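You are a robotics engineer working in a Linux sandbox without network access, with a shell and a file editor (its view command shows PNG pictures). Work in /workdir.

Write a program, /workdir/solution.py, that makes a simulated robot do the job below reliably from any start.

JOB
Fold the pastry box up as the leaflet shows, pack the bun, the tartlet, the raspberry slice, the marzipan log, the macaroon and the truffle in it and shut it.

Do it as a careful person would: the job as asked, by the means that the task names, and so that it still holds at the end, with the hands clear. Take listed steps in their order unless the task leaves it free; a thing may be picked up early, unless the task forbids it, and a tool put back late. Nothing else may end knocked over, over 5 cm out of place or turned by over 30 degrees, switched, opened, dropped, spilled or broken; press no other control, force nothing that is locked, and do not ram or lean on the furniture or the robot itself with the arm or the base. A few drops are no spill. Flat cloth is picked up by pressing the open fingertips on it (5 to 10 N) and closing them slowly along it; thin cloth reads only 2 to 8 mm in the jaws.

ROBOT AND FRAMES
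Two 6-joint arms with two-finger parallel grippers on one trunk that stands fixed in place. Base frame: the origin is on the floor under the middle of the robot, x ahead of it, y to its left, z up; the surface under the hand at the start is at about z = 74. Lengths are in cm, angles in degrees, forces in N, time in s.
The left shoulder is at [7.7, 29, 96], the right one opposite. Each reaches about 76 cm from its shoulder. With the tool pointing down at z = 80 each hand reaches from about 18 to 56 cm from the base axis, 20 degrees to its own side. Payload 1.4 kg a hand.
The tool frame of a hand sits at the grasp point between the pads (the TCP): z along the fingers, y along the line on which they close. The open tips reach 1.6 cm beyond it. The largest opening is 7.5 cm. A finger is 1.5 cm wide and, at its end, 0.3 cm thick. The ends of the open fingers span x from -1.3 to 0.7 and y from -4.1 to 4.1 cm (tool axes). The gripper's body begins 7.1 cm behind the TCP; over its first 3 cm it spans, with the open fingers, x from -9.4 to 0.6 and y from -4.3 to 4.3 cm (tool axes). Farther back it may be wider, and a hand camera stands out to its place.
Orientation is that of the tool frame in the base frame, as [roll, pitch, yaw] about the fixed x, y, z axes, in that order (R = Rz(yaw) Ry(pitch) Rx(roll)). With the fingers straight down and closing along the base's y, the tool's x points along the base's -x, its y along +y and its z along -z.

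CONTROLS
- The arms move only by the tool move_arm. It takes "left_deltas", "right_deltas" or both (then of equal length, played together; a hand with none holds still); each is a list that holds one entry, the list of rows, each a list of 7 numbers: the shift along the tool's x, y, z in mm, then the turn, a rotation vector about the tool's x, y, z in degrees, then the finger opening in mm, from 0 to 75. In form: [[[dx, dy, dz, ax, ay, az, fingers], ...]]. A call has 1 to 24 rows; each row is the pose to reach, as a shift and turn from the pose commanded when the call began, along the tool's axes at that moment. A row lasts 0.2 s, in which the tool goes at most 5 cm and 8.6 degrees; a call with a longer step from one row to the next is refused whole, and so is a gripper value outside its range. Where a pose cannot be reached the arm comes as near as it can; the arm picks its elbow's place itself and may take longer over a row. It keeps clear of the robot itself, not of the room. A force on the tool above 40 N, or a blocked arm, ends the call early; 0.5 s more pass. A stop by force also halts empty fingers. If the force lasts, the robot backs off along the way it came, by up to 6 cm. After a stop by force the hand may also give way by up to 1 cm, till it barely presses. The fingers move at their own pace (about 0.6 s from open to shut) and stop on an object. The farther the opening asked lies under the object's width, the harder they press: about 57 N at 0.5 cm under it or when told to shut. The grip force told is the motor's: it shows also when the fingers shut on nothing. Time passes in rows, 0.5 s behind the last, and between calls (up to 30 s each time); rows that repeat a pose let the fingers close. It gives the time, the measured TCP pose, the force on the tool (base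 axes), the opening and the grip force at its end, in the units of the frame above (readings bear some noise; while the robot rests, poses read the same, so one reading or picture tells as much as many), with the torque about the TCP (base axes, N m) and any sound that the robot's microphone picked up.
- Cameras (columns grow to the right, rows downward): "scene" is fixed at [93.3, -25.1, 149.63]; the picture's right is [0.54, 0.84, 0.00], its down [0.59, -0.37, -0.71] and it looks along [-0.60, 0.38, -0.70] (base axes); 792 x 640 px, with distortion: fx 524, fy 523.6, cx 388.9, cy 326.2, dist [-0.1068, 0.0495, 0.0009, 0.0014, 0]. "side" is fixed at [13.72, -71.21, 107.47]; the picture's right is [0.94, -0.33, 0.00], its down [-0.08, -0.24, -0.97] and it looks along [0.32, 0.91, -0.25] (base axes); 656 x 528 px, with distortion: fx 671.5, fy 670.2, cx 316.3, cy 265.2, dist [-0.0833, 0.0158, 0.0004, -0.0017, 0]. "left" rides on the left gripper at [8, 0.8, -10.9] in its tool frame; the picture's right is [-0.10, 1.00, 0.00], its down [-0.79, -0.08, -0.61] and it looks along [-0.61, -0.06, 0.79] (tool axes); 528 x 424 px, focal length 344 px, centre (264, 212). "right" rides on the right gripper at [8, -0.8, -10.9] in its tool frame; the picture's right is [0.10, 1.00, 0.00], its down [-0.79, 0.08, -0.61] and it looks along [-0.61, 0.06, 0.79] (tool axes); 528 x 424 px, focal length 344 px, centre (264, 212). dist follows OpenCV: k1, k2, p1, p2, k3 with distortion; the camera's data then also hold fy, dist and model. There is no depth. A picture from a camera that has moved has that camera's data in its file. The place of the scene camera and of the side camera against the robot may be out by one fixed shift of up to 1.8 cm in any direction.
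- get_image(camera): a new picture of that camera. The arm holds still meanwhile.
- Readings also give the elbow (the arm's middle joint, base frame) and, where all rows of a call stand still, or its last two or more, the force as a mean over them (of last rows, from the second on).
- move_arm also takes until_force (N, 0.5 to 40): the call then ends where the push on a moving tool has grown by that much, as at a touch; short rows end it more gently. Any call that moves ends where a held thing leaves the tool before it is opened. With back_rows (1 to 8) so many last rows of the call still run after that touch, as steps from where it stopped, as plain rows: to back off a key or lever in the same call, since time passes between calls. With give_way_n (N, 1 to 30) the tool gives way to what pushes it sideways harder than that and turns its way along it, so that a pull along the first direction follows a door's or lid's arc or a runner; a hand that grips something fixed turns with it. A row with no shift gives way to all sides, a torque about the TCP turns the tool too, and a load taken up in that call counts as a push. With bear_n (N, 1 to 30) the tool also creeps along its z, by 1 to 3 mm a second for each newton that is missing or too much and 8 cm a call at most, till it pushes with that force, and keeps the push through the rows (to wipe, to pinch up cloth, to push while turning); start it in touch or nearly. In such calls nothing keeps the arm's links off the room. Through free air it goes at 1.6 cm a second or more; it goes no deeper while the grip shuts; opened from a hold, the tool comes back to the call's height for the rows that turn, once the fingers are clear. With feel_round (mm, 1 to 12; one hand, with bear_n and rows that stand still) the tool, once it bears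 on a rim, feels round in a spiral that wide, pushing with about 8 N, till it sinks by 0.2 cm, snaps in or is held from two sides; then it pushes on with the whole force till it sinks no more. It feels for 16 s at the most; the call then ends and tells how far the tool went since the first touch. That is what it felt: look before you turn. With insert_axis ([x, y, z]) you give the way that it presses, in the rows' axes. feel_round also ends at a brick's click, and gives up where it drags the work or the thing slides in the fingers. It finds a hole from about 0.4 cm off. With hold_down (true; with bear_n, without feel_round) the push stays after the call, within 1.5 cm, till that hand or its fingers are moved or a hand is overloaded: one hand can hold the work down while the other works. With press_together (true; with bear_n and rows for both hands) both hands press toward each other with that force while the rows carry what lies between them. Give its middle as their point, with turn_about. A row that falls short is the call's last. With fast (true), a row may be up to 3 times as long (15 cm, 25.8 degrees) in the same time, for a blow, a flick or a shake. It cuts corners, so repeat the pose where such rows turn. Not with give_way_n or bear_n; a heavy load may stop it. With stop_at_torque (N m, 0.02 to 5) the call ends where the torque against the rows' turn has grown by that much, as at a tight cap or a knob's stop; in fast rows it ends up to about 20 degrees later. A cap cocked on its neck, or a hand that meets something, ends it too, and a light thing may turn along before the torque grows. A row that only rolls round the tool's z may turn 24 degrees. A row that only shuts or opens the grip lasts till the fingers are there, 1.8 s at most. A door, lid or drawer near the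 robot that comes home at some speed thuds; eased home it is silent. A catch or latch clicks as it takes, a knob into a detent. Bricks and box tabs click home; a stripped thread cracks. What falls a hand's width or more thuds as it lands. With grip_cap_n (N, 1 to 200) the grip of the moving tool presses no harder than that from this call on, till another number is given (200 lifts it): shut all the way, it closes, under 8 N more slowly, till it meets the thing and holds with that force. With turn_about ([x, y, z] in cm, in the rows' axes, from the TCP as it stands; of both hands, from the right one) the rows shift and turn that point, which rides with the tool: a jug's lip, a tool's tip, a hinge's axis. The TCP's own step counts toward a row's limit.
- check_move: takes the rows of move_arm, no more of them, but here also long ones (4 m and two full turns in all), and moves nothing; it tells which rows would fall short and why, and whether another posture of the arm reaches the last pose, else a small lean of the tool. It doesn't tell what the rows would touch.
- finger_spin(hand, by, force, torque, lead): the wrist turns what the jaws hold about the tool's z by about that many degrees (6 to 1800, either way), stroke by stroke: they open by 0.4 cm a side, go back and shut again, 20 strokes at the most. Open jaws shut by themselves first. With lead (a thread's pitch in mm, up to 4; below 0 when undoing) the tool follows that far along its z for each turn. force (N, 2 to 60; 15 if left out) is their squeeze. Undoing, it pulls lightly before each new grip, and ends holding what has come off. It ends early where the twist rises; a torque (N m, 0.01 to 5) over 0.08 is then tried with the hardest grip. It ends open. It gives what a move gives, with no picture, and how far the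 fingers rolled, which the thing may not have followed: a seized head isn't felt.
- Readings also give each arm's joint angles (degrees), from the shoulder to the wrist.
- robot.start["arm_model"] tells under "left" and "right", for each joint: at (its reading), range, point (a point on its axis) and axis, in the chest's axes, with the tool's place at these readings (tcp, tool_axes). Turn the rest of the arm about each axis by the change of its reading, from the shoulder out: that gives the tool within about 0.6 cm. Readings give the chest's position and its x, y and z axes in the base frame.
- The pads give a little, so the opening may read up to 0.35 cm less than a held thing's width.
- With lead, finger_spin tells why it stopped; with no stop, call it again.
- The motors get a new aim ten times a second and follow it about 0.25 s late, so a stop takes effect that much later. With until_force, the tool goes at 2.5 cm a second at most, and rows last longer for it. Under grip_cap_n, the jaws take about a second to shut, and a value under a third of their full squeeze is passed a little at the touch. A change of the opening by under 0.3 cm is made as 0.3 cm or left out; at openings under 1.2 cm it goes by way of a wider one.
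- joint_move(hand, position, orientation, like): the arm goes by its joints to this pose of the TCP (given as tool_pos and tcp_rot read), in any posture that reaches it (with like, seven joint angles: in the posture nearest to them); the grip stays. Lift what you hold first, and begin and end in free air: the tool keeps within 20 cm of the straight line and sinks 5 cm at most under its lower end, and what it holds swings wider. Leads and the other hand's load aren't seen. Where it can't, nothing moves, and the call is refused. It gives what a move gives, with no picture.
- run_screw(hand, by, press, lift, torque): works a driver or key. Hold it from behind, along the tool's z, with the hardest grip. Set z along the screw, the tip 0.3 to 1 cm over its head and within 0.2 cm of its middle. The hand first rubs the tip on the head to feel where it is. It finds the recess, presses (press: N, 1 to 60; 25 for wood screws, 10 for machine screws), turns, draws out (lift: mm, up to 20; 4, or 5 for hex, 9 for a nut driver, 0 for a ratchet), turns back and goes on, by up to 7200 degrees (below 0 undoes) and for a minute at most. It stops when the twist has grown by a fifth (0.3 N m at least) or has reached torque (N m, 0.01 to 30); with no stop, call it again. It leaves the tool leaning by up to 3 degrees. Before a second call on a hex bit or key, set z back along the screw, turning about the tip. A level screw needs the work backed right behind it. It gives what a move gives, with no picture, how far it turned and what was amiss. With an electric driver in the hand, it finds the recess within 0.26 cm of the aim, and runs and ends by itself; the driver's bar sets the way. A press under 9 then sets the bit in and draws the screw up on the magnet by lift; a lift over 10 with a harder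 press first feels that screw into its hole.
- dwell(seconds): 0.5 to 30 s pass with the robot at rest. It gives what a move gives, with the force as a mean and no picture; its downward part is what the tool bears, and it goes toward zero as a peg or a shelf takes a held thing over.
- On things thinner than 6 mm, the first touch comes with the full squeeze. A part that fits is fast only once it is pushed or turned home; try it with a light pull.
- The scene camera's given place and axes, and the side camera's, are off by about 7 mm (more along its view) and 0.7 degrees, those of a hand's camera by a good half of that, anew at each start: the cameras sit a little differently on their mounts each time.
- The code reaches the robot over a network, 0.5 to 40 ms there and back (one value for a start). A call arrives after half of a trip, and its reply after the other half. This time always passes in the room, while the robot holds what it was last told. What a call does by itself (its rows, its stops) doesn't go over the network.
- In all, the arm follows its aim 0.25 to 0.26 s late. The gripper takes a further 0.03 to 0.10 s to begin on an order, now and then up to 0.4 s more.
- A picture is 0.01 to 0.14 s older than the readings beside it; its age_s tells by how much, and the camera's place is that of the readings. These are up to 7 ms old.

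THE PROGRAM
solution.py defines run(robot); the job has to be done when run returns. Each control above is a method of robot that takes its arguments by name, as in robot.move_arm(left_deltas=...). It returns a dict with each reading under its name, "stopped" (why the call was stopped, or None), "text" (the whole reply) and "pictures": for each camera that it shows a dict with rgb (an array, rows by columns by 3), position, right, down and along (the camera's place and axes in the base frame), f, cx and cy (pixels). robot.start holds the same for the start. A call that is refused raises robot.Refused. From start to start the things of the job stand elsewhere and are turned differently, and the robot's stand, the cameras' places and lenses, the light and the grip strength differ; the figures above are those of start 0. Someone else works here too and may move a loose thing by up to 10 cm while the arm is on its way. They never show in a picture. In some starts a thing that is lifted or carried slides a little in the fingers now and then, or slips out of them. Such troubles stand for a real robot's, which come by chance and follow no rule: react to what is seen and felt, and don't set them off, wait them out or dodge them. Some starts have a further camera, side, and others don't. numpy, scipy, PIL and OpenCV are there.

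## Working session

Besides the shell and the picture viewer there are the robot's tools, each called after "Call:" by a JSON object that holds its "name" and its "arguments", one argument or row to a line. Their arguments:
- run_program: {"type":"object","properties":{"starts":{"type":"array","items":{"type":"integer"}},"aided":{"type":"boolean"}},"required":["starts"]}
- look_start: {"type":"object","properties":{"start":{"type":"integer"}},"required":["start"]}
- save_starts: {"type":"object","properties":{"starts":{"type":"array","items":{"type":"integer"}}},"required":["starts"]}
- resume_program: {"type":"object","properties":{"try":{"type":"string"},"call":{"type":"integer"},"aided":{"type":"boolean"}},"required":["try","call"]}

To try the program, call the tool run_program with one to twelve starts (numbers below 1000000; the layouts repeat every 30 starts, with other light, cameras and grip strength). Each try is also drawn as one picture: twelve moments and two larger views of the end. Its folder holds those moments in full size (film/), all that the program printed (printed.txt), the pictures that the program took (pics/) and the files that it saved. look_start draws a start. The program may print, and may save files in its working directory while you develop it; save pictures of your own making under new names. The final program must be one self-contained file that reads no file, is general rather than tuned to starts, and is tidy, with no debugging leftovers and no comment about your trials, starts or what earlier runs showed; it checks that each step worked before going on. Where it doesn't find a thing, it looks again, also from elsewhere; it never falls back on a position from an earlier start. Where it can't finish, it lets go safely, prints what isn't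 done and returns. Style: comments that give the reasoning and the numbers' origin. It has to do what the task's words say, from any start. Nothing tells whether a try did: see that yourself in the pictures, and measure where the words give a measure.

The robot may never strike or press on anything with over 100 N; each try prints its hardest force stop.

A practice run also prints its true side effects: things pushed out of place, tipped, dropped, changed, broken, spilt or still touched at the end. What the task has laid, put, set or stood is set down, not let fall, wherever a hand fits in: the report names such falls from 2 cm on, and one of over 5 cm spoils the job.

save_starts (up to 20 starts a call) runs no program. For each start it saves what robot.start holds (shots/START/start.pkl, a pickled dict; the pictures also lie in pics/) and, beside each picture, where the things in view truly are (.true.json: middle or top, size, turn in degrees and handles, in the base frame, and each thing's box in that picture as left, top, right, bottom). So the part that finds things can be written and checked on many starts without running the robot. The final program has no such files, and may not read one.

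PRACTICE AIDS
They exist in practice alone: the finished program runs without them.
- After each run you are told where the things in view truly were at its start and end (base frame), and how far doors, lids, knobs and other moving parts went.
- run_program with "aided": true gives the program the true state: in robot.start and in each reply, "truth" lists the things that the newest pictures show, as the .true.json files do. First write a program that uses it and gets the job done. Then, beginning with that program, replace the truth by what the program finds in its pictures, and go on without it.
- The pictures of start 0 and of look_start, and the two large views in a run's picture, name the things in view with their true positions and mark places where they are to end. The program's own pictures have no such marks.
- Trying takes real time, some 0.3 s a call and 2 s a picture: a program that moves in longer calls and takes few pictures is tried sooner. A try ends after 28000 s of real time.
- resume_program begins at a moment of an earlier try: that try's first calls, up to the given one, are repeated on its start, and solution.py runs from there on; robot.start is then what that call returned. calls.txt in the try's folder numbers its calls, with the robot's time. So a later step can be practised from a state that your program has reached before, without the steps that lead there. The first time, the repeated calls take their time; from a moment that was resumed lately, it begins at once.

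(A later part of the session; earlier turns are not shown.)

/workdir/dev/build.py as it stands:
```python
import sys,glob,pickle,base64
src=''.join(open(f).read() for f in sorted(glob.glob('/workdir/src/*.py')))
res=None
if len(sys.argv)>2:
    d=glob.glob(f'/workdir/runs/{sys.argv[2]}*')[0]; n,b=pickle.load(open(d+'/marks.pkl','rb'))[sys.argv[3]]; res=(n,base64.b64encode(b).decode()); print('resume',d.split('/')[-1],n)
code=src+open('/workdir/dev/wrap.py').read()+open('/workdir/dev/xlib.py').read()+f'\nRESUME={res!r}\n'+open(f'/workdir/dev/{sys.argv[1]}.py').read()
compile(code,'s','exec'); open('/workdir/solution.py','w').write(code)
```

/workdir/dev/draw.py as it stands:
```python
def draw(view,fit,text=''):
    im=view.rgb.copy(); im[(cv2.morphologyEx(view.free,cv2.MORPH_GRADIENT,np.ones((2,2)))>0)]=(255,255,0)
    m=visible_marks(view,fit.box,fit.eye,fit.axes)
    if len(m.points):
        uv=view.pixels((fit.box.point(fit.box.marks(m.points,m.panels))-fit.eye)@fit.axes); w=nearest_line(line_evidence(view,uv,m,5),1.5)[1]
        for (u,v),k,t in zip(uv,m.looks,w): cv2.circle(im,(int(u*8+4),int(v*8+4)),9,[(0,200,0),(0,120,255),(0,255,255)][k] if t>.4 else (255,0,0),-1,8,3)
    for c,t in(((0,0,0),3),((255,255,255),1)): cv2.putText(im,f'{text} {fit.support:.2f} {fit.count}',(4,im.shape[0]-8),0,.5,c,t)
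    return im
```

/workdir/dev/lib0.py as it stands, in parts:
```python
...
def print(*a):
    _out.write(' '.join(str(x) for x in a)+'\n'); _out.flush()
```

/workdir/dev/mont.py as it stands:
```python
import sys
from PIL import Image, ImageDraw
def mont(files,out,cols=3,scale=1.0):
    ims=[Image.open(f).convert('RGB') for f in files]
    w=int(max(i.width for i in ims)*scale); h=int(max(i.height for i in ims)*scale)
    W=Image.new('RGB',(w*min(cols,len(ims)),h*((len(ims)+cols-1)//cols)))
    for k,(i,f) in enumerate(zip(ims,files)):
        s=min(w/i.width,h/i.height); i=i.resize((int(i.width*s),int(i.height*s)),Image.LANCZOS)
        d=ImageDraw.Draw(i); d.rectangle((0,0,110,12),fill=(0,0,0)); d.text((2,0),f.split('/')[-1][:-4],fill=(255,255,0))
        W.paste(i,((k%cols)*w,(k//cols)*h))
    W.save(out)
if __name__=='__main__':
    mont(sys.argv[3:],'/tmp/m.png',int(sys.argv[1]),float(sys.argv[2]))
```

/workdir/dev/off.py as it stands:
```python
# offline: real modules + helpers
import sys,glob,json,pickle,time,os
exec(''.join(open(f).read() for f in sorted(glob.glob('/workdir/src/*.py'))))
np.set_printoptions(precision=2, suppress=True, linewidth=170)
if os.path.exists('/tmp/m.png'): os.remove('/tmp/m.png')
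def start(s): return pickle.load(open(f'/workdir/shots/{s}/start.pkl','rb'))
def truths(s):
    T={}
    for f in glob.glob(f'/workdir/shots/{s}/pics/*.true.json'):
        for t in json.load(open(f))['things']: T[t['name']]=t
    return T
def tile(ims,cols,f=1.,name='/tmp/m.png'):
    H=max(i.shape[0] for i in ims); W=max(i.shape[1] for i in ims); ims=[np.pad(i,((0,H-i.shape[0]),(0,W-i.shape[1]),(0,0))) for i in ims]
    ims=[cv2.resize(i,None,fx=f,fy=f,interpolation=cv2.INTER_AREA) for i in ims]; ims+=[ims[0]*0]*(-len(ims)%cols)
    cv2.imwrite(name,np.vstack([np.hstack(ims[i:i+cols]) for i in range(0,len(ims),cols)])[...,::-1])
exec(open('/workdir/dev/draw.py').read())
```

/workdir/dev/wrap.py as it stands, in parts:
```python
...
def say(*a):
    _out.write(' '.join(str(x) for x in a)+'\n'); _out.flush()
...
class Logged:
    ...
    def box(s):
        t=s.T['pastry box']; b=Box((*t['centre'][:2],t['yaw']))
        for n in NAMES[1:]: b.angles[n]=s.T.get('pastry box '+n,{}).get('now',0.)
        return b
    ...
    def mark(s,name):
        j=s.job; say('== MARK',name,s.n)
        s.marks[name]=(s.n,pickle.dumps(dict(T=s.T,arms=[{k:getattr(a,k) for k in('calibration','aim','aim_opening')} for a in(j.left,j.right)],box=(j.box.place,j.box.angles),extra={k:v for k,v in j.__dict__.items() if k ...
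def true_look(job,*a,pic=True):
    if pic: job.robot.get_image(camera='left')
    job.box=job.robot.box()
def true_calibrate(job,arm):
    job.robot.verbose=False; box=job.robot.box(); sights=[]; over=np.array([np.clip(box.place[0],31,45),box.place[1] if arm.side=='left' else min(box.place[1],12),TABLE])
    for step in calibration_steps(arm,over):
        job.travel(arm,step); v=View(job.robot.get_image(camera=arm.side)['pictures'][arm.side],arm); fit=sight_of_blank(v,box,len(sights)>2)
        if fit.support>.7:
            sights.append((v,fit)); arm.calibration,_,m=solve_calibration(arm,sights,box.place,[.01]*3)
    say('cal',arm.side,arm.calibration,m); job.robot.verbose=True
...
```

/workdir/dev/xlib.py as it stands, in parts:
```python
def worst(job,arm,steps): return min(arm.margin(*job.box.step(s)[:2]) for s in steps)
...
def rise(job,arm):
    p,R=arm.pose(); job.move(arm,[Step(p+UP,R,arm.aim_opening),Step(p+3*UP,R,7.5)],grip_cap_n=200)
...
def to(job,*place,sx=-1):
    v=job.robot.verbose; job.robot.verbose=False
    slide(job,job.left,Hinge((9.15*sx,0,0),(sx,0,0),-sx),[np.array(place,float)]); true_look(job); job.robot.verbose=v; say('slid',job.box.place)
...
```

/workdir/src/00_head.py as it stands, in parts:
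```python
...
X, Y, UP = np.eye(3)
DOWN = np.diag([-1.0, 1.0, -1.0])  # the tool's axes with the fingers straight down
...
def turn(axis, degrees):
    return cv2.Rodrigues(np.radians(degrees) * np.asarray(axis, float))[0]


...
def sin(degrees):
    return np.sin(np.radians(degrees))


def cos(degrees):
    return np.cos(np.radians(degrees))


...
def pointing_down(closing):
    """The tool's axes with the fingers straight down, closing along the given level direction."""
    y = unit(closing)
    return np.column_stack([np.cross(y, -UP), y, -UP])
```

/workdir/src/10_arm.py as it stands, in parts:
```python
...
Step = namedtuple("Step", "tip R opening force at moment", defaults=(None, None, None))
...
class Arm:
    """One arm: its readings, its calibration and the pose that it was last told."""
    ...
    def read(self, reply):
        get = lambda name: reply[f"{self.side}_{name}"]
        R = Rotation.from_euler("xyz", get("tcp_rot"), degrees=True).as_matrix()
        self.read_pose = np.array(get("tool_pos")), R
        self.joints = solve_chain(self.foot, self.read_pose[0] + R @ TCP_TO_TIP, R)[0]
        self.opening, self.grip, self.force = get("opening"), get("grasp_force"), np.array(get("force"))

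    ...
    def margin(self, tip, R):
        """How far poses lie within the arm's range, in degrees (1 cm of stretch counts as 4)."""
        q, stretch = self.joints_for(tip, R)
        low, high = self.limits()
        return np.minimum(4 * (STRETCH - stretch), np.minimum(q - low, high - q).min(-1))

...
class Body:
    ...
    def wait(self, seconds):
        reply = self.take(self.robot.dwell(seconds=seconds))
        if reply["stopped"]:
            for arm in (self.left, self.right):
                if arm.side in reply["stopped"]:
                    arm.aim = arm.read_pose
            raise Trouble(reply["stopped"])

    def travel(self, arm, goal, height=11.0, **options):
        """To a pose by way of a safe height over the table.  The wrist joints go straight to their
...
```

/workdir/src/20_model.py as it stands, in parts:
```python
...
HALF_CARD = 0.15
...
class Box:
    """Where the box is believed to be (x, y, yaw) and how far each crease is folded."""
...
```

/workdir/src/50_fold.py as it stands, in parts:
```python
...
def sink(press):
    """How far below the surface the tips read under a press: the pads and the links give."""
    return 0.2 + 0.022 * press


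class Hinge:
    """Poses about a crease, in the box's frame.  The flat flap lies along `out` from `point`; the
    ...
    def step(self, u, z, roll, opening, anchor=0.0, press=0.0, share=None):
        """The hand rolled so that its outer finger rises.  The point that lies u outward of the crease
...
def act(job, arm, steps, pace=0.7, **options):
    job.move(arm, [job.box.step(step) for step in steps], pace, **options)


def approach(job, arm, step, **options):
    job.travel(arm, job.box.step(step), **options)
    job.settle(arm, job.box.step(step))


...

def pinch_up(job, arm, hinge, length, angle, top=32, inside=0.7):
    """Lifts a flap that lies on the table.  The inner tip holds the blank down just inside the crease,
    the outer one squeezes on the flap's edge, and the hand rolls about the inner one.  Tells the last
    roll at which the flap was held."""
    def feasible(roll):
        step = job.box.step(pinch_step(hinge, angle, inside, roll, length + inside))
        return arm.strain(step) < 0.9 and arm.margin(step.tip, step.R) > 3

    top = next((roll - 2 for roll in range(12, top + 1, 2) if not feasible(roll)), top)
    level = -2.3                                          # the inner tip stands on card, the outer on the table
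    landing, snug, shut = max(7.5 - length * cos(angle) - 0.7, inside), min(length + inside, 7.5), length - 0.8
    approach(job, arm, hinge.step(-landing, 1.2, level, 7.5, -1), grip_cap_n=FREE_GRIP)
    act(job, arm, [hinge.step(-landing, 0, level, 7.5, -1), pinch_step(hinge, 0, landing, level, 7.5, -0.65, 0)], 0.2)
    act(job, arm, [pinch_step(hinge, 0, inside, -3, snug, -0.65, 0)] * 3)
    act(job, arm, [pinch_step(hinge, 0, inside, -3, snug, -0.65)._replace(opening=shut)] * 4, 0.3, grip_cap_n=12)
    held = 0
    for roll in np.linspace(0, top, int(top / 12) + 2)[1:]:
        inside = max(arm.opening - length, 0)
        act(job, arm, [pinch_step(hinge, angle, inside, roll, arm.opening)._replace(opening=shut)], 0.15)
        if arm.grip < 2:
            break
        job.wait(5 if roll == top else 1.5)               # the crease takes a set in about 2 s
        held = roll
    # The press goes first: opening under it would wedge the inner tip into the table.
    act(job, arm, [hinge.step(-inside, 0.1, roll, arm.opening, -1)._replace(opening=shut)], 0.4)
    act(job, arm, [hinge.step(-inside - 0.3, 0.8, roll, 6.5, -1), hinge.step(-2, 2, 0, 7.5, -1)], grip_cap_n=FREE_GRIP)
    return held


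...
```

```bash
cd /workdir && cat runs/031*/out.txt
```

```text
206 l -2.2,-10.9,0.78 z-0,1 o7.50 g0 f-1,0,3 T=6 I=78 rS=83 rFE=75 rBE=73 lS=80 lFE=81 lBE=81 @42.1,29.7,1.0 t0
207 l -2.2,-10.8,0.81 z-0,2 o7.50 g0 f2,-0,1
208 l -2.3,-10.8,-0.71 z-0,2 o7.50 g0 f-3,1,23
209 l -2.3,-10.6,-0.72 z-0,2 o6.88 g5 f-2,0,23
210 l -2.2,-10.3,-0.74 z-0,3 o6.67 g10 f0,-5,23 T=8 I=82
211 l -2.3,-10.1,0.00 z-0,-10 o6.45 g13 f1,-7,23 F=15 T=12 I=89
212 l -2.3,-10.1,-0.01 z-0,-10 o6.45 g13 f1,-6,23
213 l -2.3,-10.5,0.57 z-0,-22 o5.49 g4 f-0,-3,23 F=24 T=10 I=90 @42.2,30.1,1.0 t0
214 l -2.3,-10.6,0.53 z-0,-22 o5.15 g15 f-1,-2,19 F=22 T=11 I=92
215 l -2.3,-10.5,1.00 z-0,-33 o5.08 g10 f-0,0,19 F=33 T=12 I=93
216 l -2.3,-10.5,1.00 z-0,-33 o5.08 g11 f-1,0,19
217 l -2.3,-10.1,1.47 z-0,-45 o5.08 g10 f-2,0,19 F=45 rS=80 rFE=77
218 l -2.3,-10.1,1.47 z-0,-45 o5.08 g9 f-3,0,19
219 l -2.3,-10.6,2.17 z-0,-47 o4.90 g0 f-1,-1,3 F=33 T=8 I=89 rFE=75 @42.2,30.4,1.0 t0
220 l -2.1,-10.9,1.86 z0,-1 o7.50 g0 f-5,2,0 F=18 T=6 I=79 @42.2,30.6,0.0 t0
== MARK front 0 221
222 l -1.9,-10.4,1.00 z0,1 o7.50 g0 f-4,1,2
223 l -2.1,-10.6,0.75 z-0,2 o7.50 g0 f2,-0,0
224 l -2.2,-10.7,-0.68 z0,2 o7.50 g0 f1,-0,23
225 l -2.4,-10.5,-0.70 z-0,2 o6.88 g4 f-2,1,23 @42.2,30.5,1.0 t0
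226 l -2.3,-9.9,-0.72 z-0,3 o6.48 g11 f1,-5,23
227 l -2.3,-10.6,0.06 z-0,-12 o4.96 g15 f-3,-2,18 F=34 T=7 @42.3,30.8,1.0 t0
228 l -2.3,-10.6,0.07 z-0,-12 o4.93 g12 f-0,-1,17
229 l -2.4,-10.4,0.48 z-0,-22 o4.90 g10 f-2,0,18 F=45 rS=79 rFE=76
230 l -2.4,-10.4,0.48 z-0,-22 o4.90 g10 f-2,-0,18
231 l -2.4,-10.1,0.91 z-0,-34 o4.87 g8 f-1,1,19 F=57 rS=77 rFE=79
232 l -2.4,-10.1,0.92 z-0,-34 o4.84 g7 f-1,0,19
233 l -2.4,-9.8,1.29 z-1,-45 o4.80 g4 f-3,-0,19 F=69 rFE=83 lS=78 lFE=84
234 l -2.4,-9.8,1.29 z-1,-45 o4.80 g4 f-2,0,19
235 l -2.5,-9.4,1.58 z-1,-57 o4.77 g2 f-3,-1,19 F=81 rFE=87 lFE=87
236 l -2.5,-9.4,1.58 z-1,-57 o4.74 g2 f-3,0,19
237 l -2.5,-9.6,2.31 z-1,-59 o4.77 g2 f6,5,-1 F=79
238 l -2.2,-10.3,1.80 z-0,-1 o7.50 g0 f-4,1,0 F=46 rFE=75 lFE=82
== MARK front 1 239
```

```bash
cd /workdir && cat >> src/50_fold.py <<'E'


def scoop_step(flip, front, hook, lean, along, gap=0.0, above=0.0, press=0.0):
    """The inner tip on the inner wall, `along` it from its crease, and the outer finger `gap` from the front
    wall.  The inner wall's crease folds first; the wall top's gives only once that one nears its end."""
    way = lambda angle: np.array([0, -cos(angle), sin(angle)])
    top = np.clip(2 * hook - 270, 8, 90)
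    foot = np.array([0, -8.15, 0])
    shoulder = foot + 4.81 * way(front)
    corner = shoulder + 0.68 * way(front + top)
    inner = corner + along * way(front + hook) + (HALF_CARD + above) * way(front + hook - 90)
    closing, pointing = way(180 - lean), way(270 - lean)
    wall = np.r_[np.linspace(foot, shoulder, 25), [corner]]
    beside = (wall - inner) @ pointing < max((corner - inner) @ pointing + 0.01, 0)
    opening = ((inner - wall[beside]) @ closing).max() + HALF_CARD + gap
    R = turn(X, lean) @ pointing_down(-flip * Y)
    return Step(inner - closing * opening / 2, R, opening, -press * UP, inner)


def scoop(job, arm, flip):
    front, hook = job.box.angles["front wall"], job.box.angles["wall top"] + job.box.angles["inner wall"]
    lean = np.clip(180 - front - hook, 25, 40)
    path = np.array([(front, hook, lean, 3.6, 1.5), ((front + 70) / 2, (hook + 100) / 2, lean - 2, 3.6, 1), (70, 100, 30, 3.6, 0),
                     (79, 112, 22, 3.6, 0), (86, 130, 12, 3.5, 0), (90, 155, 4, 3.3, 0), (90, 180, 0, 3.0, 0)])
    approach(job, arm, scoop_step(flip, *path[0], above=2))
    act(job, arm, [scoop_step(flip, *path[0])], 0.3)
    for a, b in zip(path, path[1:]):
        act(job, arm, [scoop_step(flip, *p, press=4) for p in np.linspace(a, b, 5)[1:]], 0.3)
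    last = scoop_step(flip, *path[-1], press=8)
    act(job, arm, [last._replace(opening=0)] * 6)
    job.wait(3)
    act(job, arm, [scoop_step(flip, *path[-1], gap=1)] * 3 + [last._replace(tip=last.tip + 6 * UP, opening=2.5, force=None)], 0.4)
E
cat > dev/x3.py <<'E'
def main(job):
    L=job.left; r=job.robot; true_look(job)
    s=scoop_step(-1,50,85,35,3.6); say(s.tip,s.R[:,2],s.opening)
    scoop(job,L,-1); true_look(job); r.mark('scooped'); say(job.heard[-300:])
    r.get_image(camera='scene')
E
python dev/build.py x3 031 "front 1"; python - <<'E'
exec(open('/workdir/dev/off.py').read())
for p in [(46,85,40,3.6,1.5),(70,100,30,3.6),(79,112,22,3.6),(86,130,12,3.5),(90,155,4,3.3),(90,180,0,3)]:
    s=scoop_step(-1,*p); print(s.tip,s.at,s.R[:,2],s.R[:,0],round(s.opening,2))
E
```

```text
resume 031_start13 239
[  0.   -11.63   5.16] [ 0.   -9.64  6.83] [ 0.    0.64 -0.77] [-1.  0.  0.] 5.18
[ 0.   -8.09  4.99] [ 0.   -6.42  5.96] [ 0.    0.5  -0.87] [-1.  0.  0.] 3.86
[ 0.   -7.26  4.17] [ 0.   -5.54  4.86] [ 0.    0.37 -0.93] [-1.  0.  0.] 3.7
[ 0.   -7.01  3.22] [ 0.   -5.52  3.54] [ 0.    0.21 -0.98] [-1.  0.  0.] 3.04
[ 0.   -7.24  2.33] [ 0.   -6.18  2.4 ] [ 0.    0.07 -1.  ] [-1.  0.  0.] 2.11
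[ 0.   -7.81  1.81] [ 0.   -7.32  1.81] [ 0.  0. -1.] [-1.  0.  0.] 0.98
```

Call:
{"name": "resume_program", "arguments": {
  "try": "031_start13",
  "call": 239,
  "aided": true
}}

```text
start 13: the program ran to its end; ended at 598 s after 12 calls; force stops 0; side effects: gift front is still touched; gift roll is still touched; gift inner is still touched; picture: runs/032_start13/film.png
truly, at the start (base frame, cm): pastry box middle [45.7, 24.9, 74.1], turned -1.0 degrees; bun middle [53.2, -25.6, 75.8], turned 120.0 degrees; pastry box inside top [45.7, 25.0, 74.3], turned -1.0 degrees; tartlet middle [48.4, -17.3, 75.6], turned 120.0 degrees; raspberry slice middle [60.6, -21.3, 75.7], turned 120.0 degrees; marzipan log middle [55.7, -13.0, 75.9], turned 120.0 degrees; macaroon middle [67.9, -17.0, 75.9], turned 120.0 degrees; truffle middle [63.1, -8.7, 75.9], turned 120.0 degrees; pastry box left front ear middle [33.9, 14.4, 74.1], turned to -0.0 degrees (shut 90.0, open 0.0); pastry box inner wall middle [45.3, 8.9, 74.1], turned to -0.0 degrees (shut 90.0, open 0.0); pastry box wall top middle [45.3, 11.5, 74.1], turned to -0.0 degrees (shut 90.0, open 0.0); pastry box front wall middle [45.4, 14.3, 74.1], turned to -0.0 degrees (shut 90.0, open 0.0); pastry box left side middle [34.1, 25.2, 74.1], turned to 0.0 degrees (shut 90.0, open 0.0); pastry box right front ear middle [57.0, 13.8, 74.1], turned to -0.0 degrees (shut 90.0, open 0.0); pastry box left back ear middle [34.4, 35.7, 74.1], turned to 0.0 degrees (shut 90.0, open 0.0); pastry box right side middle [57.2, 24.6, 74.1], turned to 0.0 degrees (shut 90.0, open 0.0)
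truly, at the end (base frame, cm): pastry box middle [42.3, 31.7, 74.1], turned 1.0 degrees; bun middle [53.2, -25.6, 75.8], turned 120.0 degrees; pastry box inside top [42.3, 31.9, 74.3], turned 1.0 degrees; tartlet middle [48.4, -17.3, 75.6], turned 120.0 degrees; raspberry slice middle [60.6, -21.3, 75.7], turned 120.0 degrees; marzipan log middle [55.7, -13.0, 75.9], turned 120.0 degrees; macaroon middle [67.9, -17.0, 75.9], turned 120.0 degrees; truffle middle [63.1, -8.7, 75.9], turned 120.0 degrees; pastry box wall top middle [42.4, 23.3, 79.3], turned to -3.2 degrees (shut 90.0, open 0.0); pastry box inner wall middle [42.4, 25.5, 79.0], turned to 110.5 degrees (shut 90.0, open 0.0); pastry box front wall middle [42.4, 23.4, 76.6], turned to 86.6 degrees (shut 90.0, open 0.0); pastry box left front ear middle [35.6, 25.7, 76.5], turned to 130.4 degrees (shut 90.0, open 0.0); pastry box right front ear middle [49.3, 25.9, 76.5], turned to 130.8 degrees (shut 90.0, open 0.0); pastry box left side middle [33.3, 31.6, 76.6], turned to 92.2 degrees (shut 90.0, open 0.0); pastry box right side middle [51.4, 31.9, 76.6], turned to 92.3 degrees (shut 90.0, open 0.0); pastry box left back ear middle [35.8, 39.9, 76.4], turned to 81.0 degrees (shut 90.0, open 0.0)
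truly, parts that move: pastry box left front ear turns from 90 (shut) to 0 (open) degrees: -0 at the start, -0 to 131.3 on the way, 130.4 at the end; pastry box inner wall turns from 90 (shut) to 0 (open) degrees: -0 at the start, -0 to 110.5 on the way, 110.5 at the end; pastry box wall top turns from 90 (shut) to 0 (open) degrees: -0 at the start, -3.2 to 12.1 on the way, -3.2 at the end; pastry box front wall turns from 90 (shut) to 0 (open) degrees: -0 at the start, -0 to 86.6 on the way, 86.6 at the end; pastry box left side turns from 90 (shut) to 0 (open) degrees: 0 at the start, 0 to 92.2 on the way, 92.2 at the end; pastry box right front ear turns from 90 (shut) to 0 (open) degrees: -0 at the start, -0 to 132.7 on the way, 130.8 at the end; pastry box left back ear turns from 90 (shut) to 0 (open) degrees: 0 at the start, 0 to 81.3 on the way, 81 at the end; pastry box right side turns from 90 (shut) to 0 (open) degrees: 0 at the start, 0 to 92.3 on the way, 92.3 at the end
```

```bash
cd /workdir && cat runs/032*/out.txt; python dev/mont.py 2 0.8 $(ls runs/032*/pics/*.png | tail -2)
```

```text
[  0.   -10.67   5.86] [ 0.    0.57 -0.82] 3.6692606841939095
241 l -0.2,-13.1,6.18 z-0,39 o4.90 g0 f-9,7,1 F=46 T=7 I=79 rS=76 rFE=75 rBE=73 lS=78 lFE=82 lBE=81 @42.2,30.9,1.0 t0
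242 l -0.2,-13.0,6.15 z-0,40 o4.90 g0 f1,-1,0
243 l -0.2,-11.8,4.60 z-1,40 o5.21 g0 f4,-4,-1 I=83
244 l -0.2,-11.4,3.79 z-0,36 o4.90 g0 f4,-4,1 F=43 T=8 I=100 rFE=77 @42.3,31.5,1.0 t0
245 l -0.2,-9.8,4.38 z0,28 o3.84 g0 f2,-4,4 F=56 rFE=93 lFE=91
246 l -0.2,-8.5,4.30 z0,21 o3.84 g0 f0,-2,6 F=71 I=99 rS=81 rFE=114 lS=81 lFE=112
247 l -0.2,-7.8,4.31 z0,13 o3.16 g8 f2,-2,10 F=78 I=100 rS=86 rFE=123 lS=86 lFE=121
248 l -0.1,-7.4,4.24 z1,7 o2.57 g28 f4,-3,14 F=85 T=-0 I=108 rS=92 rFE=133 lS=92 lFE=131
249 l -0.2,-7.3,4.19 z1,5 o2.51 g54 f2,-3,19 T=-3 I=110
250 l -0.2,-7.3,4.14 z1,5 o2.51 g54 f2,-3,22 F=86 rFE=132
251 l -0.2,-7.3,4.14 z1,5 o2.48 g52 f2,-3,21 rFE=131 lFE=130
Traceback (most recent call last):
  File "solution.py", line 899, in run
    try: main(job)
         ~~~~^^^^^
  File "solution.py", line 938, in main
    scoop(job,L,-1); true_look(job); r.mark('scooped'); say(job.heard[-300:])
    ~~~~~^^^^^^^^^^
  File "solution.py", line 838, in scoop
    act(job, arm, [scoop_step(flip, *path[-1], gap=1)] * 3 + [last._replace(tip=last.tip + 6 * UP, opening=2.5, force=None)], 0.4)
                   ~~~~~~~~~~^^^^^^^^^^^^^^^^^^^^^^^^
TypeError: scoop_step() got multiple values for argument 'gap'
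```

View /tmp/m.png

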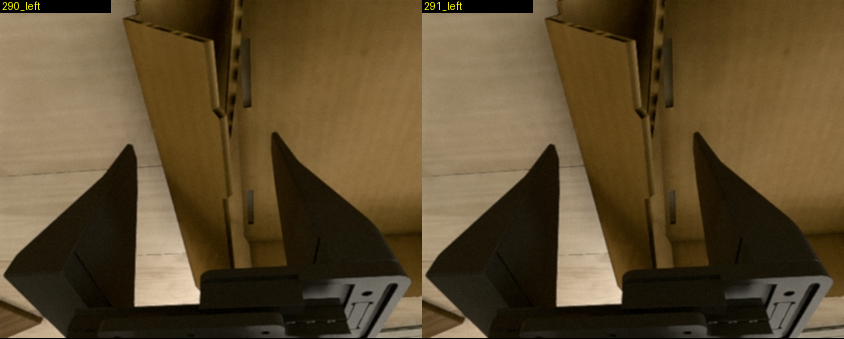

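```bash
cd /workdir && python - <<'E'
s=open('src/50_fold.py').read()
s=s.replace("def pinch_up(job, arm, hinge, length, angle, top=32, inside=0.7):","def pinch_up(job, arm, hinge, length, angle, top=32, inside=0.7, slack=0.8):")
s=s.replace("min(length + inside, 7.5), length - 0.8\n","min(length + inside, 7.5), length - slack\n")
s=s.replace("        if arm.grip < 2:\n","        if arm.grip < 2 and angle < 20:\n")
s=s.replace("[scoop_step(flip, *path[-1], gap=1)] * 3","[scoop_step(flip, *path[-1, :4], 1)] * 3")
open('src/50_fold.py','w').write(s)
E
cat > dev/x3.py <<'E'
def main(job):
    L=job.left; r=job.robot; true_look(job)
    h=Hinge((-2,-8.15,0),(0,-1,0),-1)
    for k,(top,sl) in enumerate(((58,.8),(58,2.3))):
        try: pinch_up(job,L,h,5.65,job.box.angles['front wall'],top=top,inside=1.15,slack=sl)
        except Trouble: rise(job,L)
        true_look(job); r.mark(f'front {k}')
    scoop(job,L,-1); true_look(job); r.mark('scooped')
    r.get_image(camera='scene')
E
python dev/build.py x3 030 hook
```

```text
resume 030_start13 204
```

Call:
{"name": "resume_program", "arguments": {
  "try": "030_start13",
  "call": 204,
  "aided": true
}}

```text
start 13: the program ran to its end; ended at 606 s after 51 calls; force stops 0; side effects: none; picture: runs/033_start13/film.png
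truly, at the start (base frame, cm): pastry box middle [45.7, 24.9, 74.1], turned -1.0 degrees; bun middle [53.2, -25.6, 75.8], turned 120.0 degrees; pastry box inside top [45.7, 25.0, 74.3], turned -1.0 degrees; tartlet middle [48.4, -17.3, 75.6], turned 120.0 degrees; raspberry slice middle [60.6, -21.3, 75.7], turned 120.0 degrees; marzipan log middle [55.7, -13.0, 75.9], turned 120.0 degrees; macaroon middle [67.9, -17.0, 75.9], turned 120.0 degrees; truffle middle [63.1, -8.7, 75.9], turned 120.0 degrees; pastry box left front ear middle [33.9, 14.4, 74.1], turned to -0.0 degrees (shut 90.0, open 0.0); pastry box inner wall middle [45.3, 8.9, 74.1], turned to -0.0 degrees (shut 90.0, open 0.0); pastry box wall top middle [45.3, 11.5, 74.1], turned to -0.0 degrees (shut 90.0, open 0.0); pastry box front wall middle [45.4, 14.3, 74.1], turned to -0.0 degrees (shut 90.0, open 0.0); pastry box left side middle [34.1, 25.2, 74.1], turned to 0.0 degrees (shut 90.0, open 0.0); pastry box right front ear middle [57.0, 13.8, 74.1], turned to -0.0 degrees (shut 90.0, open 0.0); pastry box left back ear middle [34.4, 35.7, 74.1], turned to 0.0 degrees (shut 90.0, open 0.0); pastry box right side middle [57.2, 24.6, 74.1], turned to 0.0 degrees (shut 90.0, open 0.0)
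truly, at the end (base frame, cm): pastry box middle [42.1, 36.3, 74.2], turned 1.0 degrees; bun middle [53.2, -25.6, 75.8], turned 120.0 degrees; pastry box inside top [42.1, 36.5, 74.3], turned 1.0 degrees; tartlet middle [48.4, -17.3, 75.6], turned 120.0 degrees; raspberry slice middle [60.6, -21.3, 75.7], turned 120.0 degrees; marzipan log middle [55.7, -13.0, 75.9], turned 120.0 degrees; macaroon middle [67.9, -17.0, 75.9], turned 120.0 degrees; truffle middle [63.1, -8.7, 75.9], turned 120.0 degrees; pastry box inner wall middle [42.3, 26.5, 80.1], turned to 79.0 degrees (shut 90.0, open 0.0); pastry box wall top middle [42.3, 25.0, 78.2], turned to 6.6 degrees (shut 90.0, open 0.0); pastry box front wall middle [42.3, 26.6, 76.0], turned to 51.6 degrees (shut 90.0, open 0.0); pastry box left front ear middle [35.5, 28.2, 77.1], turned to 87.6 degrees (shut 90.0, open 0.0); pastry box right front ear middle [48.8, 28.5, 76.9], turned to 88.9 degrees (shut 90.0, open 0.0); pastry box left side middle [32.5, 36.1, 76.5], turned to 78.9 degrees (shut 90.0, open 0.0); pastry box right side middle [51.6, 36.5, 76.5], turned to 82.9 degrees (shut 90.0, open 0.0); pastry box left back ear middle [35.0, 44.4, 77.0], turned to 80.8 degrees (shut 90.0, open 0.0)
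truly, parts that move: pastry box left front ear turns from 90 (shut) to 0 (open) degrees: -0 at the start, -0 to 151.1 on the way, 87.6 at the end; pastry box inner wall turns from 90 (shut) to 0 (open) degrees: -0 at the start, -0 to 94.5 on the way, 79 at the end; pastry box wall top turns from 90 (shut) to 0 (open) degrees: -0 at the start, -0 to 12.4 on the way, 6.6 at the end; pastry box front wall turns from 90 (shut) to 0 (open) degrees: -0 at the start, -0 to 107.6 on the way, 51.6 at the end; pastry box left side turns from 90 (shut) to 0 (open) degrees: 0 at the start, 0 to 83.7 on the way, 78.9 at the end; pastry box right front ear turns from 90 (shut) to 0 (open) degrees: -0 at the start, -0 to 151.1 on the way, 88.9 at the end; pastry box left back ear turns from 90 (shut) to 0 (open) degrees: 0 at the start, 0 to 81.3 on the way, 80.8 at the end; pastry box right side turns from 90 (shut) to 0 (open) degrees: 0 at the start, 0 to 83.7 on the way, 82.9 at the end
```

```bash
cd /workdir && cat runs/033*/out.txt; python dev/mont.py 2 0.8 $(ls runs/033*/pics/*.png | tail -2)
```

```text
206 l -2.2,-11.0,0.83 z-0,1 o7.50 g0 f0,-1,2 T=6 I=78 rS=83 rFE=75 rBE=73 lS=80 lFE=81 lBE=81 @42.1,29.7,1.0 t0
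207 l -2.2,-10.8,0.84 z0,2 o7.50 g0 f0,-0,1
208 l -2.3,-10.9,-0.70 z0,2 o7.50 g0 f-1,0,23
209 l -2.3,-10.6,-0.70 z-0,2 o6.88 g5 f-3,1,23
210 l -2.3,-10.3,-0.71 z-0,3 o6.67 g11 f1,-5,22 T=7 I=82
211 l -2.3,-10.1,0.01 z-1,-11 o6.42 g13 f1,-6,24 F=15 T=12 I=90
212 l -2.3,-10.1,0.02 z-1,-11 o6.42 g13 f1,-6,23
213 l -2.4,-10.2,0.60 z-0,-22 o5.77 g7 f-1,-3,19 F=26 T=10
214 l -2.3,-10.4,0.56 z-1,-22 o5.49 g7 f-1,-2,19 F=24 @42.2,30.0,1.0 t0
215 l -2.3,-10.4,1.02 z-0,-33 o5.12 g14 f2,2,20 F=33 T=12 I=93
216 l -2.3,-10.5,1.01 z-0,-33 o5.12 g15 f-0,1,20
217 l -2.3,-10.0,1.44 z-0,-45 o5.08 g14 f-5,-0,21 F=45 I=94 rS=80 rFE=77
218 l -2.3,-10.1,1.44 z-1,-45 o5.08 g13 f-3,0,20
219 l -2.4,-9.7,1.75 z-0,-57 o5.08 g14 f-4,-0,21 F=57 rS=79 rFE=84 lFE=82
220 l -2.4,-9.7,1.75 z-0,-57 o5.08 g14 f-3,1,20
221 l -2.4,-10.3,2.59 z-0,-59 o4.84 g0 f1,2,2 F=43 T=8 I=92 rFE=75 lFE=82 @42.3,30.4,1.0 t0
222 l -2.2,-10.9,1.96 z0,-1 o7.50 g0 f4,-0,-0 F=25 T=7 I=79
== MARK front 0 223
224 l -1.8,-10.6,0.93 z0,1 o7.50 g0 f-1,2,2
225 l -2.2,-10.3,0.77 z-0,2 o7.50 g0 f-2,1,1
226 l -2.0,-10.3,-0.72 z0,2 o7.50 g0 f1,-2,25
227 l -2.1,-10.3,-0.71 z-0,2 o6.88 g4 f-2,2,23
228 l -2.0,-9.7,-0.75 z-0,3 o6.26 g9 f-0,-3,24
229 l -2.1,-9.2,-0.13 z0,-9 o3.32 g8 f3,2,17 F=72 T=6 I=72 rS=76 rFE=84 lS=78 lFE=85
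230 l -2.1,-9.2,-0.15 z0,-9 o3.32 g7 f-1,3,17
231 l -2.1,-8.7,0.11 z0,-21 o3.16 g0 f1,1,18 F=84 I=68 rFE=88 lFE=88
232 l -2.1,-8.8,0.17 z0,-22 o3.44 g0 f-1,0,19 F=82 rFE=87
233 l -2.1,-8.7,0.46 z0,-33 o3.44 g0 f-2,1,19 F=92 rFE=96 lFE=96
234 l -2.1,-8.7,0.46 z0,-33 o3.44 g0 f-2,1,20
235 l -2.1,-8.6,0.65 z-0,-45 o3.19 g1 f-4,-1,21 F=100 T=9 I=67 rS=75 rFE=144 lS=71 lFE=133
236 l -2.1,-8.6,0.64 z-0,-45 o3.19 g1 f-1,0,20 rS=72 rFE=137
237 l -2.1,-8.6,0.90 z-0,-57 o3.22 g5 f-3,-3,19 F=107 T=10 rS=65 rFE=151 lS=65 lFE=151
238 l -2.1,-8.6,0.90 z-0,-57 o3.19 g4 f-3,-2,19 rS=64 lS=64
239 l -2.1,-8.8,1.50 z-0,-58 o3.19 g4 f2,1,2 T=9
240 l -2.1,-10.0,1.83 z-0,-1 o7.47 g0 f-3,1,1 F=62 T=7 rS=67 rFE=89 lFE=89
== MARK front 1 241
242 l -0.2,-11.3,7.13 z-0,39 o5.08 g0 f-7,6,1
243 l -0.0,-11.3,7.08 z-0,40 o5.08 g0 f8,-7,-2
244 l -0.3,-10.2,5.30 z-1,39 o5.08 g0 f3,-2,1 I=72
245 l -0.2,-9.7,4.43 z-0,36 o4.80 g1 f6,-5,2 F=65 I=89 rFE=95 lFE=98
246 l -0.2,-8.4,4.62 z-0,30 o3.84 g1 f2,-2,5 F=76 rS=70 rFE=112 lS=68 lFE=115
247 l -0.2,-7.2,4.29 z-0,22 o3.84 g1 f2,-1,5 F=89 I=88 rS=78 rFE=133 lS=77 lFE=137
248 l -0.2,-6.5,4.27 z0,14 o3.13 g10 f1,-1,10 F=94 rS=83 rFE=142 lS=83 lFE=147
249 l -0.1,-6.7,4.45 z1,6 o2.45 g23 f-5,1,16 T=5 I=89
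250 l -0.2,-7.4,4.72 z1,1 o1.12 g13 f1,1,21 rFE=142 lFE=146 @42.4,30.7,1.0 t0
251 l -0.7,-12.8,0.33 z-1,-1 o0.00 g42 f-1,-1,10 F=50 T=7 I=79 rFE=89 lS=79 lFE=88 @42.1,35.2,1.0 t0
252 l -0.7,-12.9,0.31 z-1,-1 o0.00 g42 f-0,-1,2
253 l -0.5,-13.7,7.04 z-1,-1 o2.51 g0 f-3,1,-1 F=52 @42.1,36.3,1.0 t0
== MARK scooped 254
```

```bash
cd /workdir
python - <<'E'
exec(open('/workdir/dev/off.py').read())
st=start(13); R=Arm('right',st); L=Arm('left',st)
path=[(25,85,40,3.6,3),(70,100,35,3.6),(90,85,35,3.6),(90,130,12,3.5),(90,180,0,3)]
for flip in(1,-1):
  for yaw in (0,-15,-30):
    print('flip',flip,'yaw',yaw)
    for cy in (14,18,22,26):
        print(cy,[int(min(R.margin(*Box((cx,cy,yaw)).step(scoop_step(flip,*p))[:2]) for p in path)) for cx in (28,31,34,37,40,43)])
for s in range(30):
    T=truths(s); b=T.get('pastry board'); 
    P=np.array([T[n]['centre'][:2] for n in('bun','tartlet','raspberry slice','marzipan log','macaroon','truffle') if n in T])
    c=P.mean(0); yaw=T['bun']['yaw']
    print(s,'box',T['pastry box']['centre'][:2],T['pastry box']['yaw'],'board',c,yaw,None if b is None else (b['size'],b['yaw']),'past ymax',P[:,1].max(),'xr',P[:,0].min(),P[:,0].max())
E
```

```text
flip 1 yaw 0
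14 [-8, -13, -17, -20, -23, -26]
18 [-3, -7, -11, -14, -17, -20]
22 [0, -3, -6, -10, -13, -15]
26 [3, 0, -3, -8, -14, -20]
flip 1 yaw -15
14 [17, 12, 7, 4, 0, -2]
18 [20, 16, 12, 8, 5, 2]
22 [18, 14, 9, 4, -1, -7]
26 [3, 0, -4, -9, -15, -21]
flip 1 yaw -30
14 [21, 22, 25, 27, 22, 15]
18 [28, 24, 20, 14, 8, 2]
22 [13, 9, 5, 0, -4, -10]
26 [-1, -5, -9, -13, -18, -24]
flip -1 yaw 0
14 [32, 25, 17, 9, 0, -7]
18 [19, 12, 5, -2, -10, -18]
22 [6, 0, -7, -14, -22, -30]
26 [-7, -13, -20, -27, -34, -41]
flip -1 yaw -15
14 [27, 33, 25, 17, 9, 0]
18 [27, 20, 13, 6, -1, -10]
22 [13, 7, 0, -6, -13, -21]
26 [0, -6, -12, -19, -26, -33]
flip -1 yaw -30
14 [18, 22, 27, 24, 16, 8]
18 [26, 26, 19, 12, 5, -2]
22 [18, 12, 6, 0, -7, -14]
26 [4, 0, -6, -13, -19, -27]
0 box [32.1, 24.5] -8.0 board [ 47.25 -13.78] 162.0 ([20.0, 27.0, 0.8], 162.0) past ymax -4.2 xr 40.0 54.5
1 box [43.3, 36.1] -12.0 board [53.8 -5.2] -172.0 None past ymax 3.9 xr 47.8 59.8
2 box [42.6, 13.8] -84.0 board [ 41.42 -19.45] -117.0 ([20.0, 27.0, 0.8], -117.0) past ymax -11.3 xr 31.7 51.2
3 box [37.6, 29.9] -104.0 board [45.7  -6.02] -17.0 None past ymax 3.5 xr 38.6 52.8
4 box [43.9, 24.2] -102.0 board [47.75 -4.13] -86.0 ([20.0, 27.0, 0.8], -86.0) past ymax 1.2 xr 39.0 56.5
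5 box [49.2, 13.3] 2.0 board [ 44.63 -20.6 ] -64.0 ([20.0, 27.0, 0.8], -64.0) past ymax -12.6 xr 34.9 54.4
6 box [38.5, 13.4] -102.0 board [ 53.18 -20.43] 174.0 None past ymax -11.5 xr 47.6 58.8
7 box [34.0, 19.3] 24.0 board [ 53.08 -23.52] -63.0 None past ymax -15.4 xr 43.3 62.8
8 box [34.6, 22.0] -97.0 board [42.45 -8.7 ] -111.0 ([20.0, 27.0, 0.8], -111.0) past ymax -1.2 xr 32.8 52.1
9 box [33.6, 20.1] -109.0 board [ 33.7  -25.38] -20.0 ([20.0, 27.0, 0.8], -20.0) past ymax -15.8 xr 26.3 41.1
10 box [41.6, 25.3] -88.0 board [38.05 -3.4 ] 112.0 None past ymax 4.2 xr 28.4 47.7
11 box [29.8, 14.9] -24.0 board [ 33.62 -28.38] 140.0 ([20.0, 27.0, 0.8], 140.0) past ymax -18.8 xr 24.4 42.8
12 box [40.7, 25.4] -108.0 board [ 35.05 -10.22] 166.0 None past ymax -0.8 xr 28.3 41.8
13 box [45.7, 24.9] -1.0 board [ 58.15 -17.15] 120.0 None past ymax -8.7 xr 48.4 67.9
14 box [41.2, 24.9] -86.0 board [33.32 -6.57] 9.0 ([20.0, 27.0, 0.8], 9.0) past ymax 2.6 xr 27.3 39.3
15 box [45.1, 24.0] -93.0 board [ 55.93 -11.1 ] -114.0 None past ymax -3.3 xr 46.2 65.6
16 box [35.6, 22.9] 8.0 board [ 39.95 -14.45] 59.0 None past ymax -6.0 xr 30.2 49.7
17 box [40.8, 26.6] -99.0 board [ 39.18 -11.32] 162.0 ([20.0, 27.0, 0.8], 162.0) past ymax -1.7 xr 32.0 46.4
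18 box [37.1, 5.6] -80.0 board [ 31.  -26.6] 103.0 ([20.0, 27.0, 0.8], 103.0) past ymax -20.0 xr 21.6 40.4
19 box [44.1, 20.4] 36.0 board [ 44.87 -12.95] 94.0 ([20.0, 27.0, 0.8], 94.0) past ymax -7.6 xr 36.1 53.6
20 box [42.0, 15.9] -92.0 board [ 46.03 -19.38] -35.0 ([20.0, 27.0, 0.8], -35.0) past ymax -9.7 xr 37.2 54.8
21 box [30.0, 27.5] -27.0 board [43.   -5.03] 99.0 None past ymax 1.1 xr 33.8 52.2
22 box [40.8, 15.5] -17.0 board [ 45.3  -20.92] -70.0 ([20.0, 27.0, 0.8], -70.0) past ymax -13.5 xr 35.7 54.9
23 box [40.3, 18.9] -96.0 board [33.4  -9.03] -78.0 ([20.0, 27.0, 0.8], -78.0) past ymax -2.6 xr 24.1 42.7
24 box [41.5, 37.7] 38.0 board [50.4 -2.1] 127.0 None past ymax 6.9 xr 40.7 60.1
25 box [47.8, 22.2] 19.0 board [ 47.18 -20.97] -159.0 ([20.0, 27.0, 0.8], -159.0) past ymax -11.3 xr 39.7 54.7
26 box [46.3, 25.8] 11.0 board [44.7 -7.3] 61.0 ([20.0, 27.0, 0.8], 61.0) past ymax 1.0 xr 34.9 54.5
27 box [44.3, 17.4] -90.0 board [ 58.2  -18.55] 147.0 None past ymax -8.8 xr 49.5 66.9
28 box [44.1, 26.8] 16.0 board [55.9  -7.33] -89.0 None past ymax -2.4 xr 47.3 64.5
29 box [41.9, 23.5] -96.0 board [ 31.3 -11.3] -7.0 ([20.0, 27.0, 0.8], -7.0) past ymax -2.3 xr 25.5 37.1
```

```bash
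cd /workdir && python - <<'E'
s=open('src/50_fold.py').read()
s=s[:s.index('def scoop_step')]
s+='''# The outer tip's y and z, the hand's outward lean and its opening, as it rolls the front wall over.
RAMP = [(-15.2, 1.2, 40, 7.5), (-12.0, 1.5, 40, 7.5), (-8.3, 2.9, 40, 7.5)]
TUCK = [(-8.3, 2.9, 40, 4.4), (-8.3, 3.0, 25, 3.7), (-8.3, 2.8, 12, 3.0), (-8.3, 2.3, 4, 2.0), (-8.3, 1.9, 0, 1.0)]


def scoop_step(flip, y, z, lean, opening, press=0.0):
    step = Hinge((0, 0, 0), -Y, flip).step(-y, z, -lean, opening, 1, press, -1)
    return step


def hold_step(z, press=0.0):
    return Hinge((-2, 0, 0), -Y, -1).step(-2, z, 25, 0, 0, press)


def scoop(job, flip):
    left, right = job.left, job.right
    pose = lambda *a: scoop_step(flip, *a)
    approach(job, left, hold_step(2))
    act(job, left, [hold_step(0.2), hold_step(HALF_CARD - sink(12), 12)], 0.3)
    y, z, lean, opening = RAMP[0]
    approach(job, right, pose(y - 3 * sin(lean), z + 3 * cos(lean), lean, opening))
    act(job, right, [pose(*p) for p in RAMP], 0.15)
    act(job, right, [pose(*p, 3) for p in np.linspace(RAMP[-1], TUCK[0], 6)], 0.3)
    act(job, right, [pose(*p, 4) for p in np.linspace(TUCK[0], TUCK[1], 6)], 0.3)
    act(job, left, [hold_step(2), hold_step(10)._replace(tip=np.array([-2, 10, 12]))])
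    for a, b in zip(TUCK[1:], TUCK[2:]):
        act(job, right, [pose(*p, 5) for p in np.linspace(a, b, 6)[1:]], 0.3)
    last = pose(*TUCK[-1], 8)
    act(job, right, [last._replace(opening=0)] * 6)
    job.wait(3)
    act(job, right, [last._replace(opening=2.2, force=None)] * 3 + [last._replace(tip=last.tip + 6 * UP, opening=2.5, force=None)], 0.4)
'''
open('src/50_fold.py','w').write(s)
E
cat > dev/x3.py <<'E'
def main(job):
    L=job.left; R=job.right; r=job.robot; true_look(job); r.verbose=False
    pinch_up(job,L,Hinge((-2,-8.15,0),(0,-1,0),-1),5.65,0,top=58,inside=1.15); true_look(job)
    to(job,34,19,-10); job.travel(L,Step(np.array([30,48,96.]),DOWN,7.5))
    true_calibrate(job,R); job.travel(R,Step(np.array([30,-12,96.]),DOWN,7.5)); r.mark('rcal')
    say([worst(job,R,[scoop_step(f,*p) for p in RAMP+TUCK]) for f in(1,-1)])
    scoop(job,-1); r.get_image(camera='right'); r.mark('scooped')
    r.get_image(camera='scene')
E
python dev/build.py x3 030 hook
```

```text
resume 030_start13 204
```

Call:
{"name": "resume_program", "arguments": {
  "try": "030_start13",
  "call": 204,
  "aided": true
}}

```text
start 13: the program ran to its end; ended at 607 s after 47 calls; force stops 0; side effects: gift is still touched; gift roll is still touched; gift inner is still touched; picture: runs/034_start13/film.png
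truly, at the start (base frame, cm): pastry box middle [45.7, 24.9, 74.1], turned -1.0 degrees; bun middle [53.2, -25.6, 75.8], turned 120.0 degrees; pastry box inside top [45.7, 25.0, 74.3], turned -1.0 degrees; tartlet middle [48.4, -17.3, 75.6], turned 120.0 degrees; raspberry slice middle [60.6, -21.3, 75.7], turned 120.0 degrees; marzipan log middle [55.7, -13.0, 75.9], turned 120.0 degrees; macaroon middle [67.9, -17.0, 75.9], turned 120.0 degrees; truffle middle [63.1, -8.7, 75.9], turned 120.0 degrees; pastry box left front ear middle [33.9, 14.4, 74.1], turned to -0.0 degrees (shut 90.0, open 0.0); pastry box inner wall middle [45.3, 8.9, 74.1], turned to -0.0 degrees (shut 90.0, open 0.0); pastry box wall top middle [45.3, 11.5, 74.1], turned to -0.0 degrees (shut 90.0, open 0.0); pastry box front wall middle [45.4, 14.3, 74.1], turned to -0.0 degrees (shut 90.0, open 0.0); pastry box left side middle [34.1, 25.2, 74.1], turned to 0.0 degrees (shut 90.0, open 0.0); pastry box right front ear middle [57.0, 13.8, 74.1], turned to -0.0 degrees (shut 90.0, open 0.0); pastry box left back ear middle [34.4, 35.7, 74.1], turned to 0.0 degrees (shut 90.0, open 0.0); pastry box right side middle [57.2, 24.6, 74.1], turned to 0.0 degrees (shut 90.0, open 0.0)
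truly, at the end (base frame, cm): pastry box middle [34.5, 19.5, 74.2], turned -9.0 degrees; bun middle [53.2, -25.6, 75.8], turned 120.0 degrees; pastry box inside top [34.5, 19.6, 74.3], turned -9.0 degrees; tartlet middle [48.4, -17.3, 75.6], turned 120.0 degrees; raspberry slice middle [60.6, -21.3, 75.7], turned 120.0 degrees; marzipan log middle [55.7, -13.0, 75.9], turned 120.0 degrees; macaroon middle [67.9, -17.0, 75.9], turned 120.0 degrees; truffle middle [63.1, -8.7, 75.9], turned 120.0 degrees; pastry box front wall middle [32.8, 9.5, 75.7], turned to 37.7 degrees (shut 90.0, open 0.0); pastry box wall top middle [32.5, 7.4, 77.4], turned to 6.4 degrees (shut 90.0, open 0.0); pastry box inner wall middle [32.7, 8.6, 79.5], turned to 81.4 degrees (shut 90.0, open 0.0); pastry box left front ear middle [26.5, 12.4, 77.1], turned to 81.5 degrees (shut 90.0, open 0.0); pastry box right front ear middle [39.9, 9.9, 77.1], turned to 75.3 degrees (shut 90.0, open 0.0); pastry box left back ear middle [29.0, 28.7, 77.0], turned to 81.0 degrees (shut 90.0, open 0.0); pastry box left side middle [25.0, 21.0, 76.6], turned to 79.9 degrees (shut 90.0, open 0.0); pastry box back wall middle [36.2, 29.9, 74.2], turned to 0.1 degrees (shut 90.0, open 0.0)
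truly, parts that move: pastry box left front ear turns from 90 (shut) to 0 (open) degrees: -0 at the start, -0 to 84.3 on the way, 81.5 at the end; pastry box inner wall turns from 90 (shut) to 0 (open) degrees: -0 at the start, -0 to 96.3 on the way, 81.4 at the end; pastry box wall top turns from 90 (shut) to 0 (open) degrees: -0 at the start, -0 to 12.4 on the way, 6.4 at the end; pastry box front wall turns from 90 (shut) to 0 (open) degrees: -0 at the start, -0 to 54.7 on the way, 37.7 at the end; pastry box left side turns from 90 (shut) to 0 (open) degrees: 0 at the start, 0 to 89.3 on the way, 79.9 at the end; pastry box right front ear turns from 90 (shut) to 0 (open) degrees: -0 at the start, -0 to 84.6 on the way, 75.3 at the end; pastry box left back ear turns from 90 (shut) to 0 (open) degrees: 0 at the start, 0 to 81.3 on the way, 81 at the end; pastry box right side turns from 90 (shut) to 0 (open) degrees: 0 at the start, 0 to 82.7 on the way, 79.4 at the end
```

```bash
cd /workdir && cat runs/034*/out.txt; python dev/mont.py 2 0.8 $(ls runs/034*/pics/*.png | tail -2)
```

```text
slid [34.5 19.4 -9. ]
cal right [ 0.46  0.23  0.22  3.42 -2.92  1.27  1.27  0.61  0.2  -0.35 -0.27 -0.07  0.    0.04  0.05] [4.09 1.52 5.43 0.79 0.78]
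244 r 0.6,-31.4,21.60 z-0,0 o7.50 g0 f2,3,1 F=23 T=6 I=79 rS=79 rFE=75 rBE=73 lS=80 lFE=82 lBE=81 @34.5,19.4,-9.0 t0
== MARK rcal 244
[np.float64(6.153648126738219), np.float64(9.844552759057649)]
245 l -2.2,2.0,2.13 z0,-25 o0.00 g44 f1,0,2
246 l -2.3,1.9,1.73 z-0,-25 o0.00 g44 f0,0,-1
247 l -2.0,2.2,-0.36 z0,-25 o0.00 g45 f-4,-0,16
248 r 0.3,-14.3,6.10 z0,40 o7.50 g0 f1,1,2
249 r 0.0,-14.2,5.86 z-0,40 o7.50 g0 f4,3,-2
250 r -0.1,-6.9,4.01 z-1,37 o7.50 g0 f-2,-7,1 F=48 rFE=76
   NOTE 251 ['stopped in row 7 (right hand): the held thing left the tool; the commanded pose is now the measured one']
251 r -0.3,-8.7,1.93 z-0,35 o4.34 g52 f-0,0,-1 F=38 I=81 rFE=75
Traceback (most recent call last):
  File "solution.py", line 900, in run
    try: main(job)
         ~~~~^^^^^
  File "solution.py", line 942, in main
    scoop(job,-1); r.get_image(camera='right'); r.mark('scooped')
    ~~~~~^^^^^^^^
  File "solution.py", line 831, in scoop
    act(job, right, [pose(*p, 3) for p in np.linspace(RAMP[-1], TUCK[0], 6)], 0.3)
    ~~~^^^^^^^^^^^^^^^^^^^^^^^^^^^^^^^^^^^^^^^^^^^^^^^^^^^^^^^^^^^^^^^^^^^^^^^^^^^
  File "solution.py", line 703, in act
    job.move(arm, [job.box.step(step) for step in steps], pace, **options)
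    ~~~~~~~~^^^^^^^^^^^^^^^^^^^^^^^^^^^^^^^^^^^^^^^^^^^^^^^^^^^^^^^^^^^^^^
  File "solution.py", line 231, in move
    raise Trouble(reply["stopped"] or f"the {arm.side} hand fell short of a pose")
<run_path>.Trouble: stopped in row 7 (right hand): the held thing left the tool; the commanded pose is now the measured one
```

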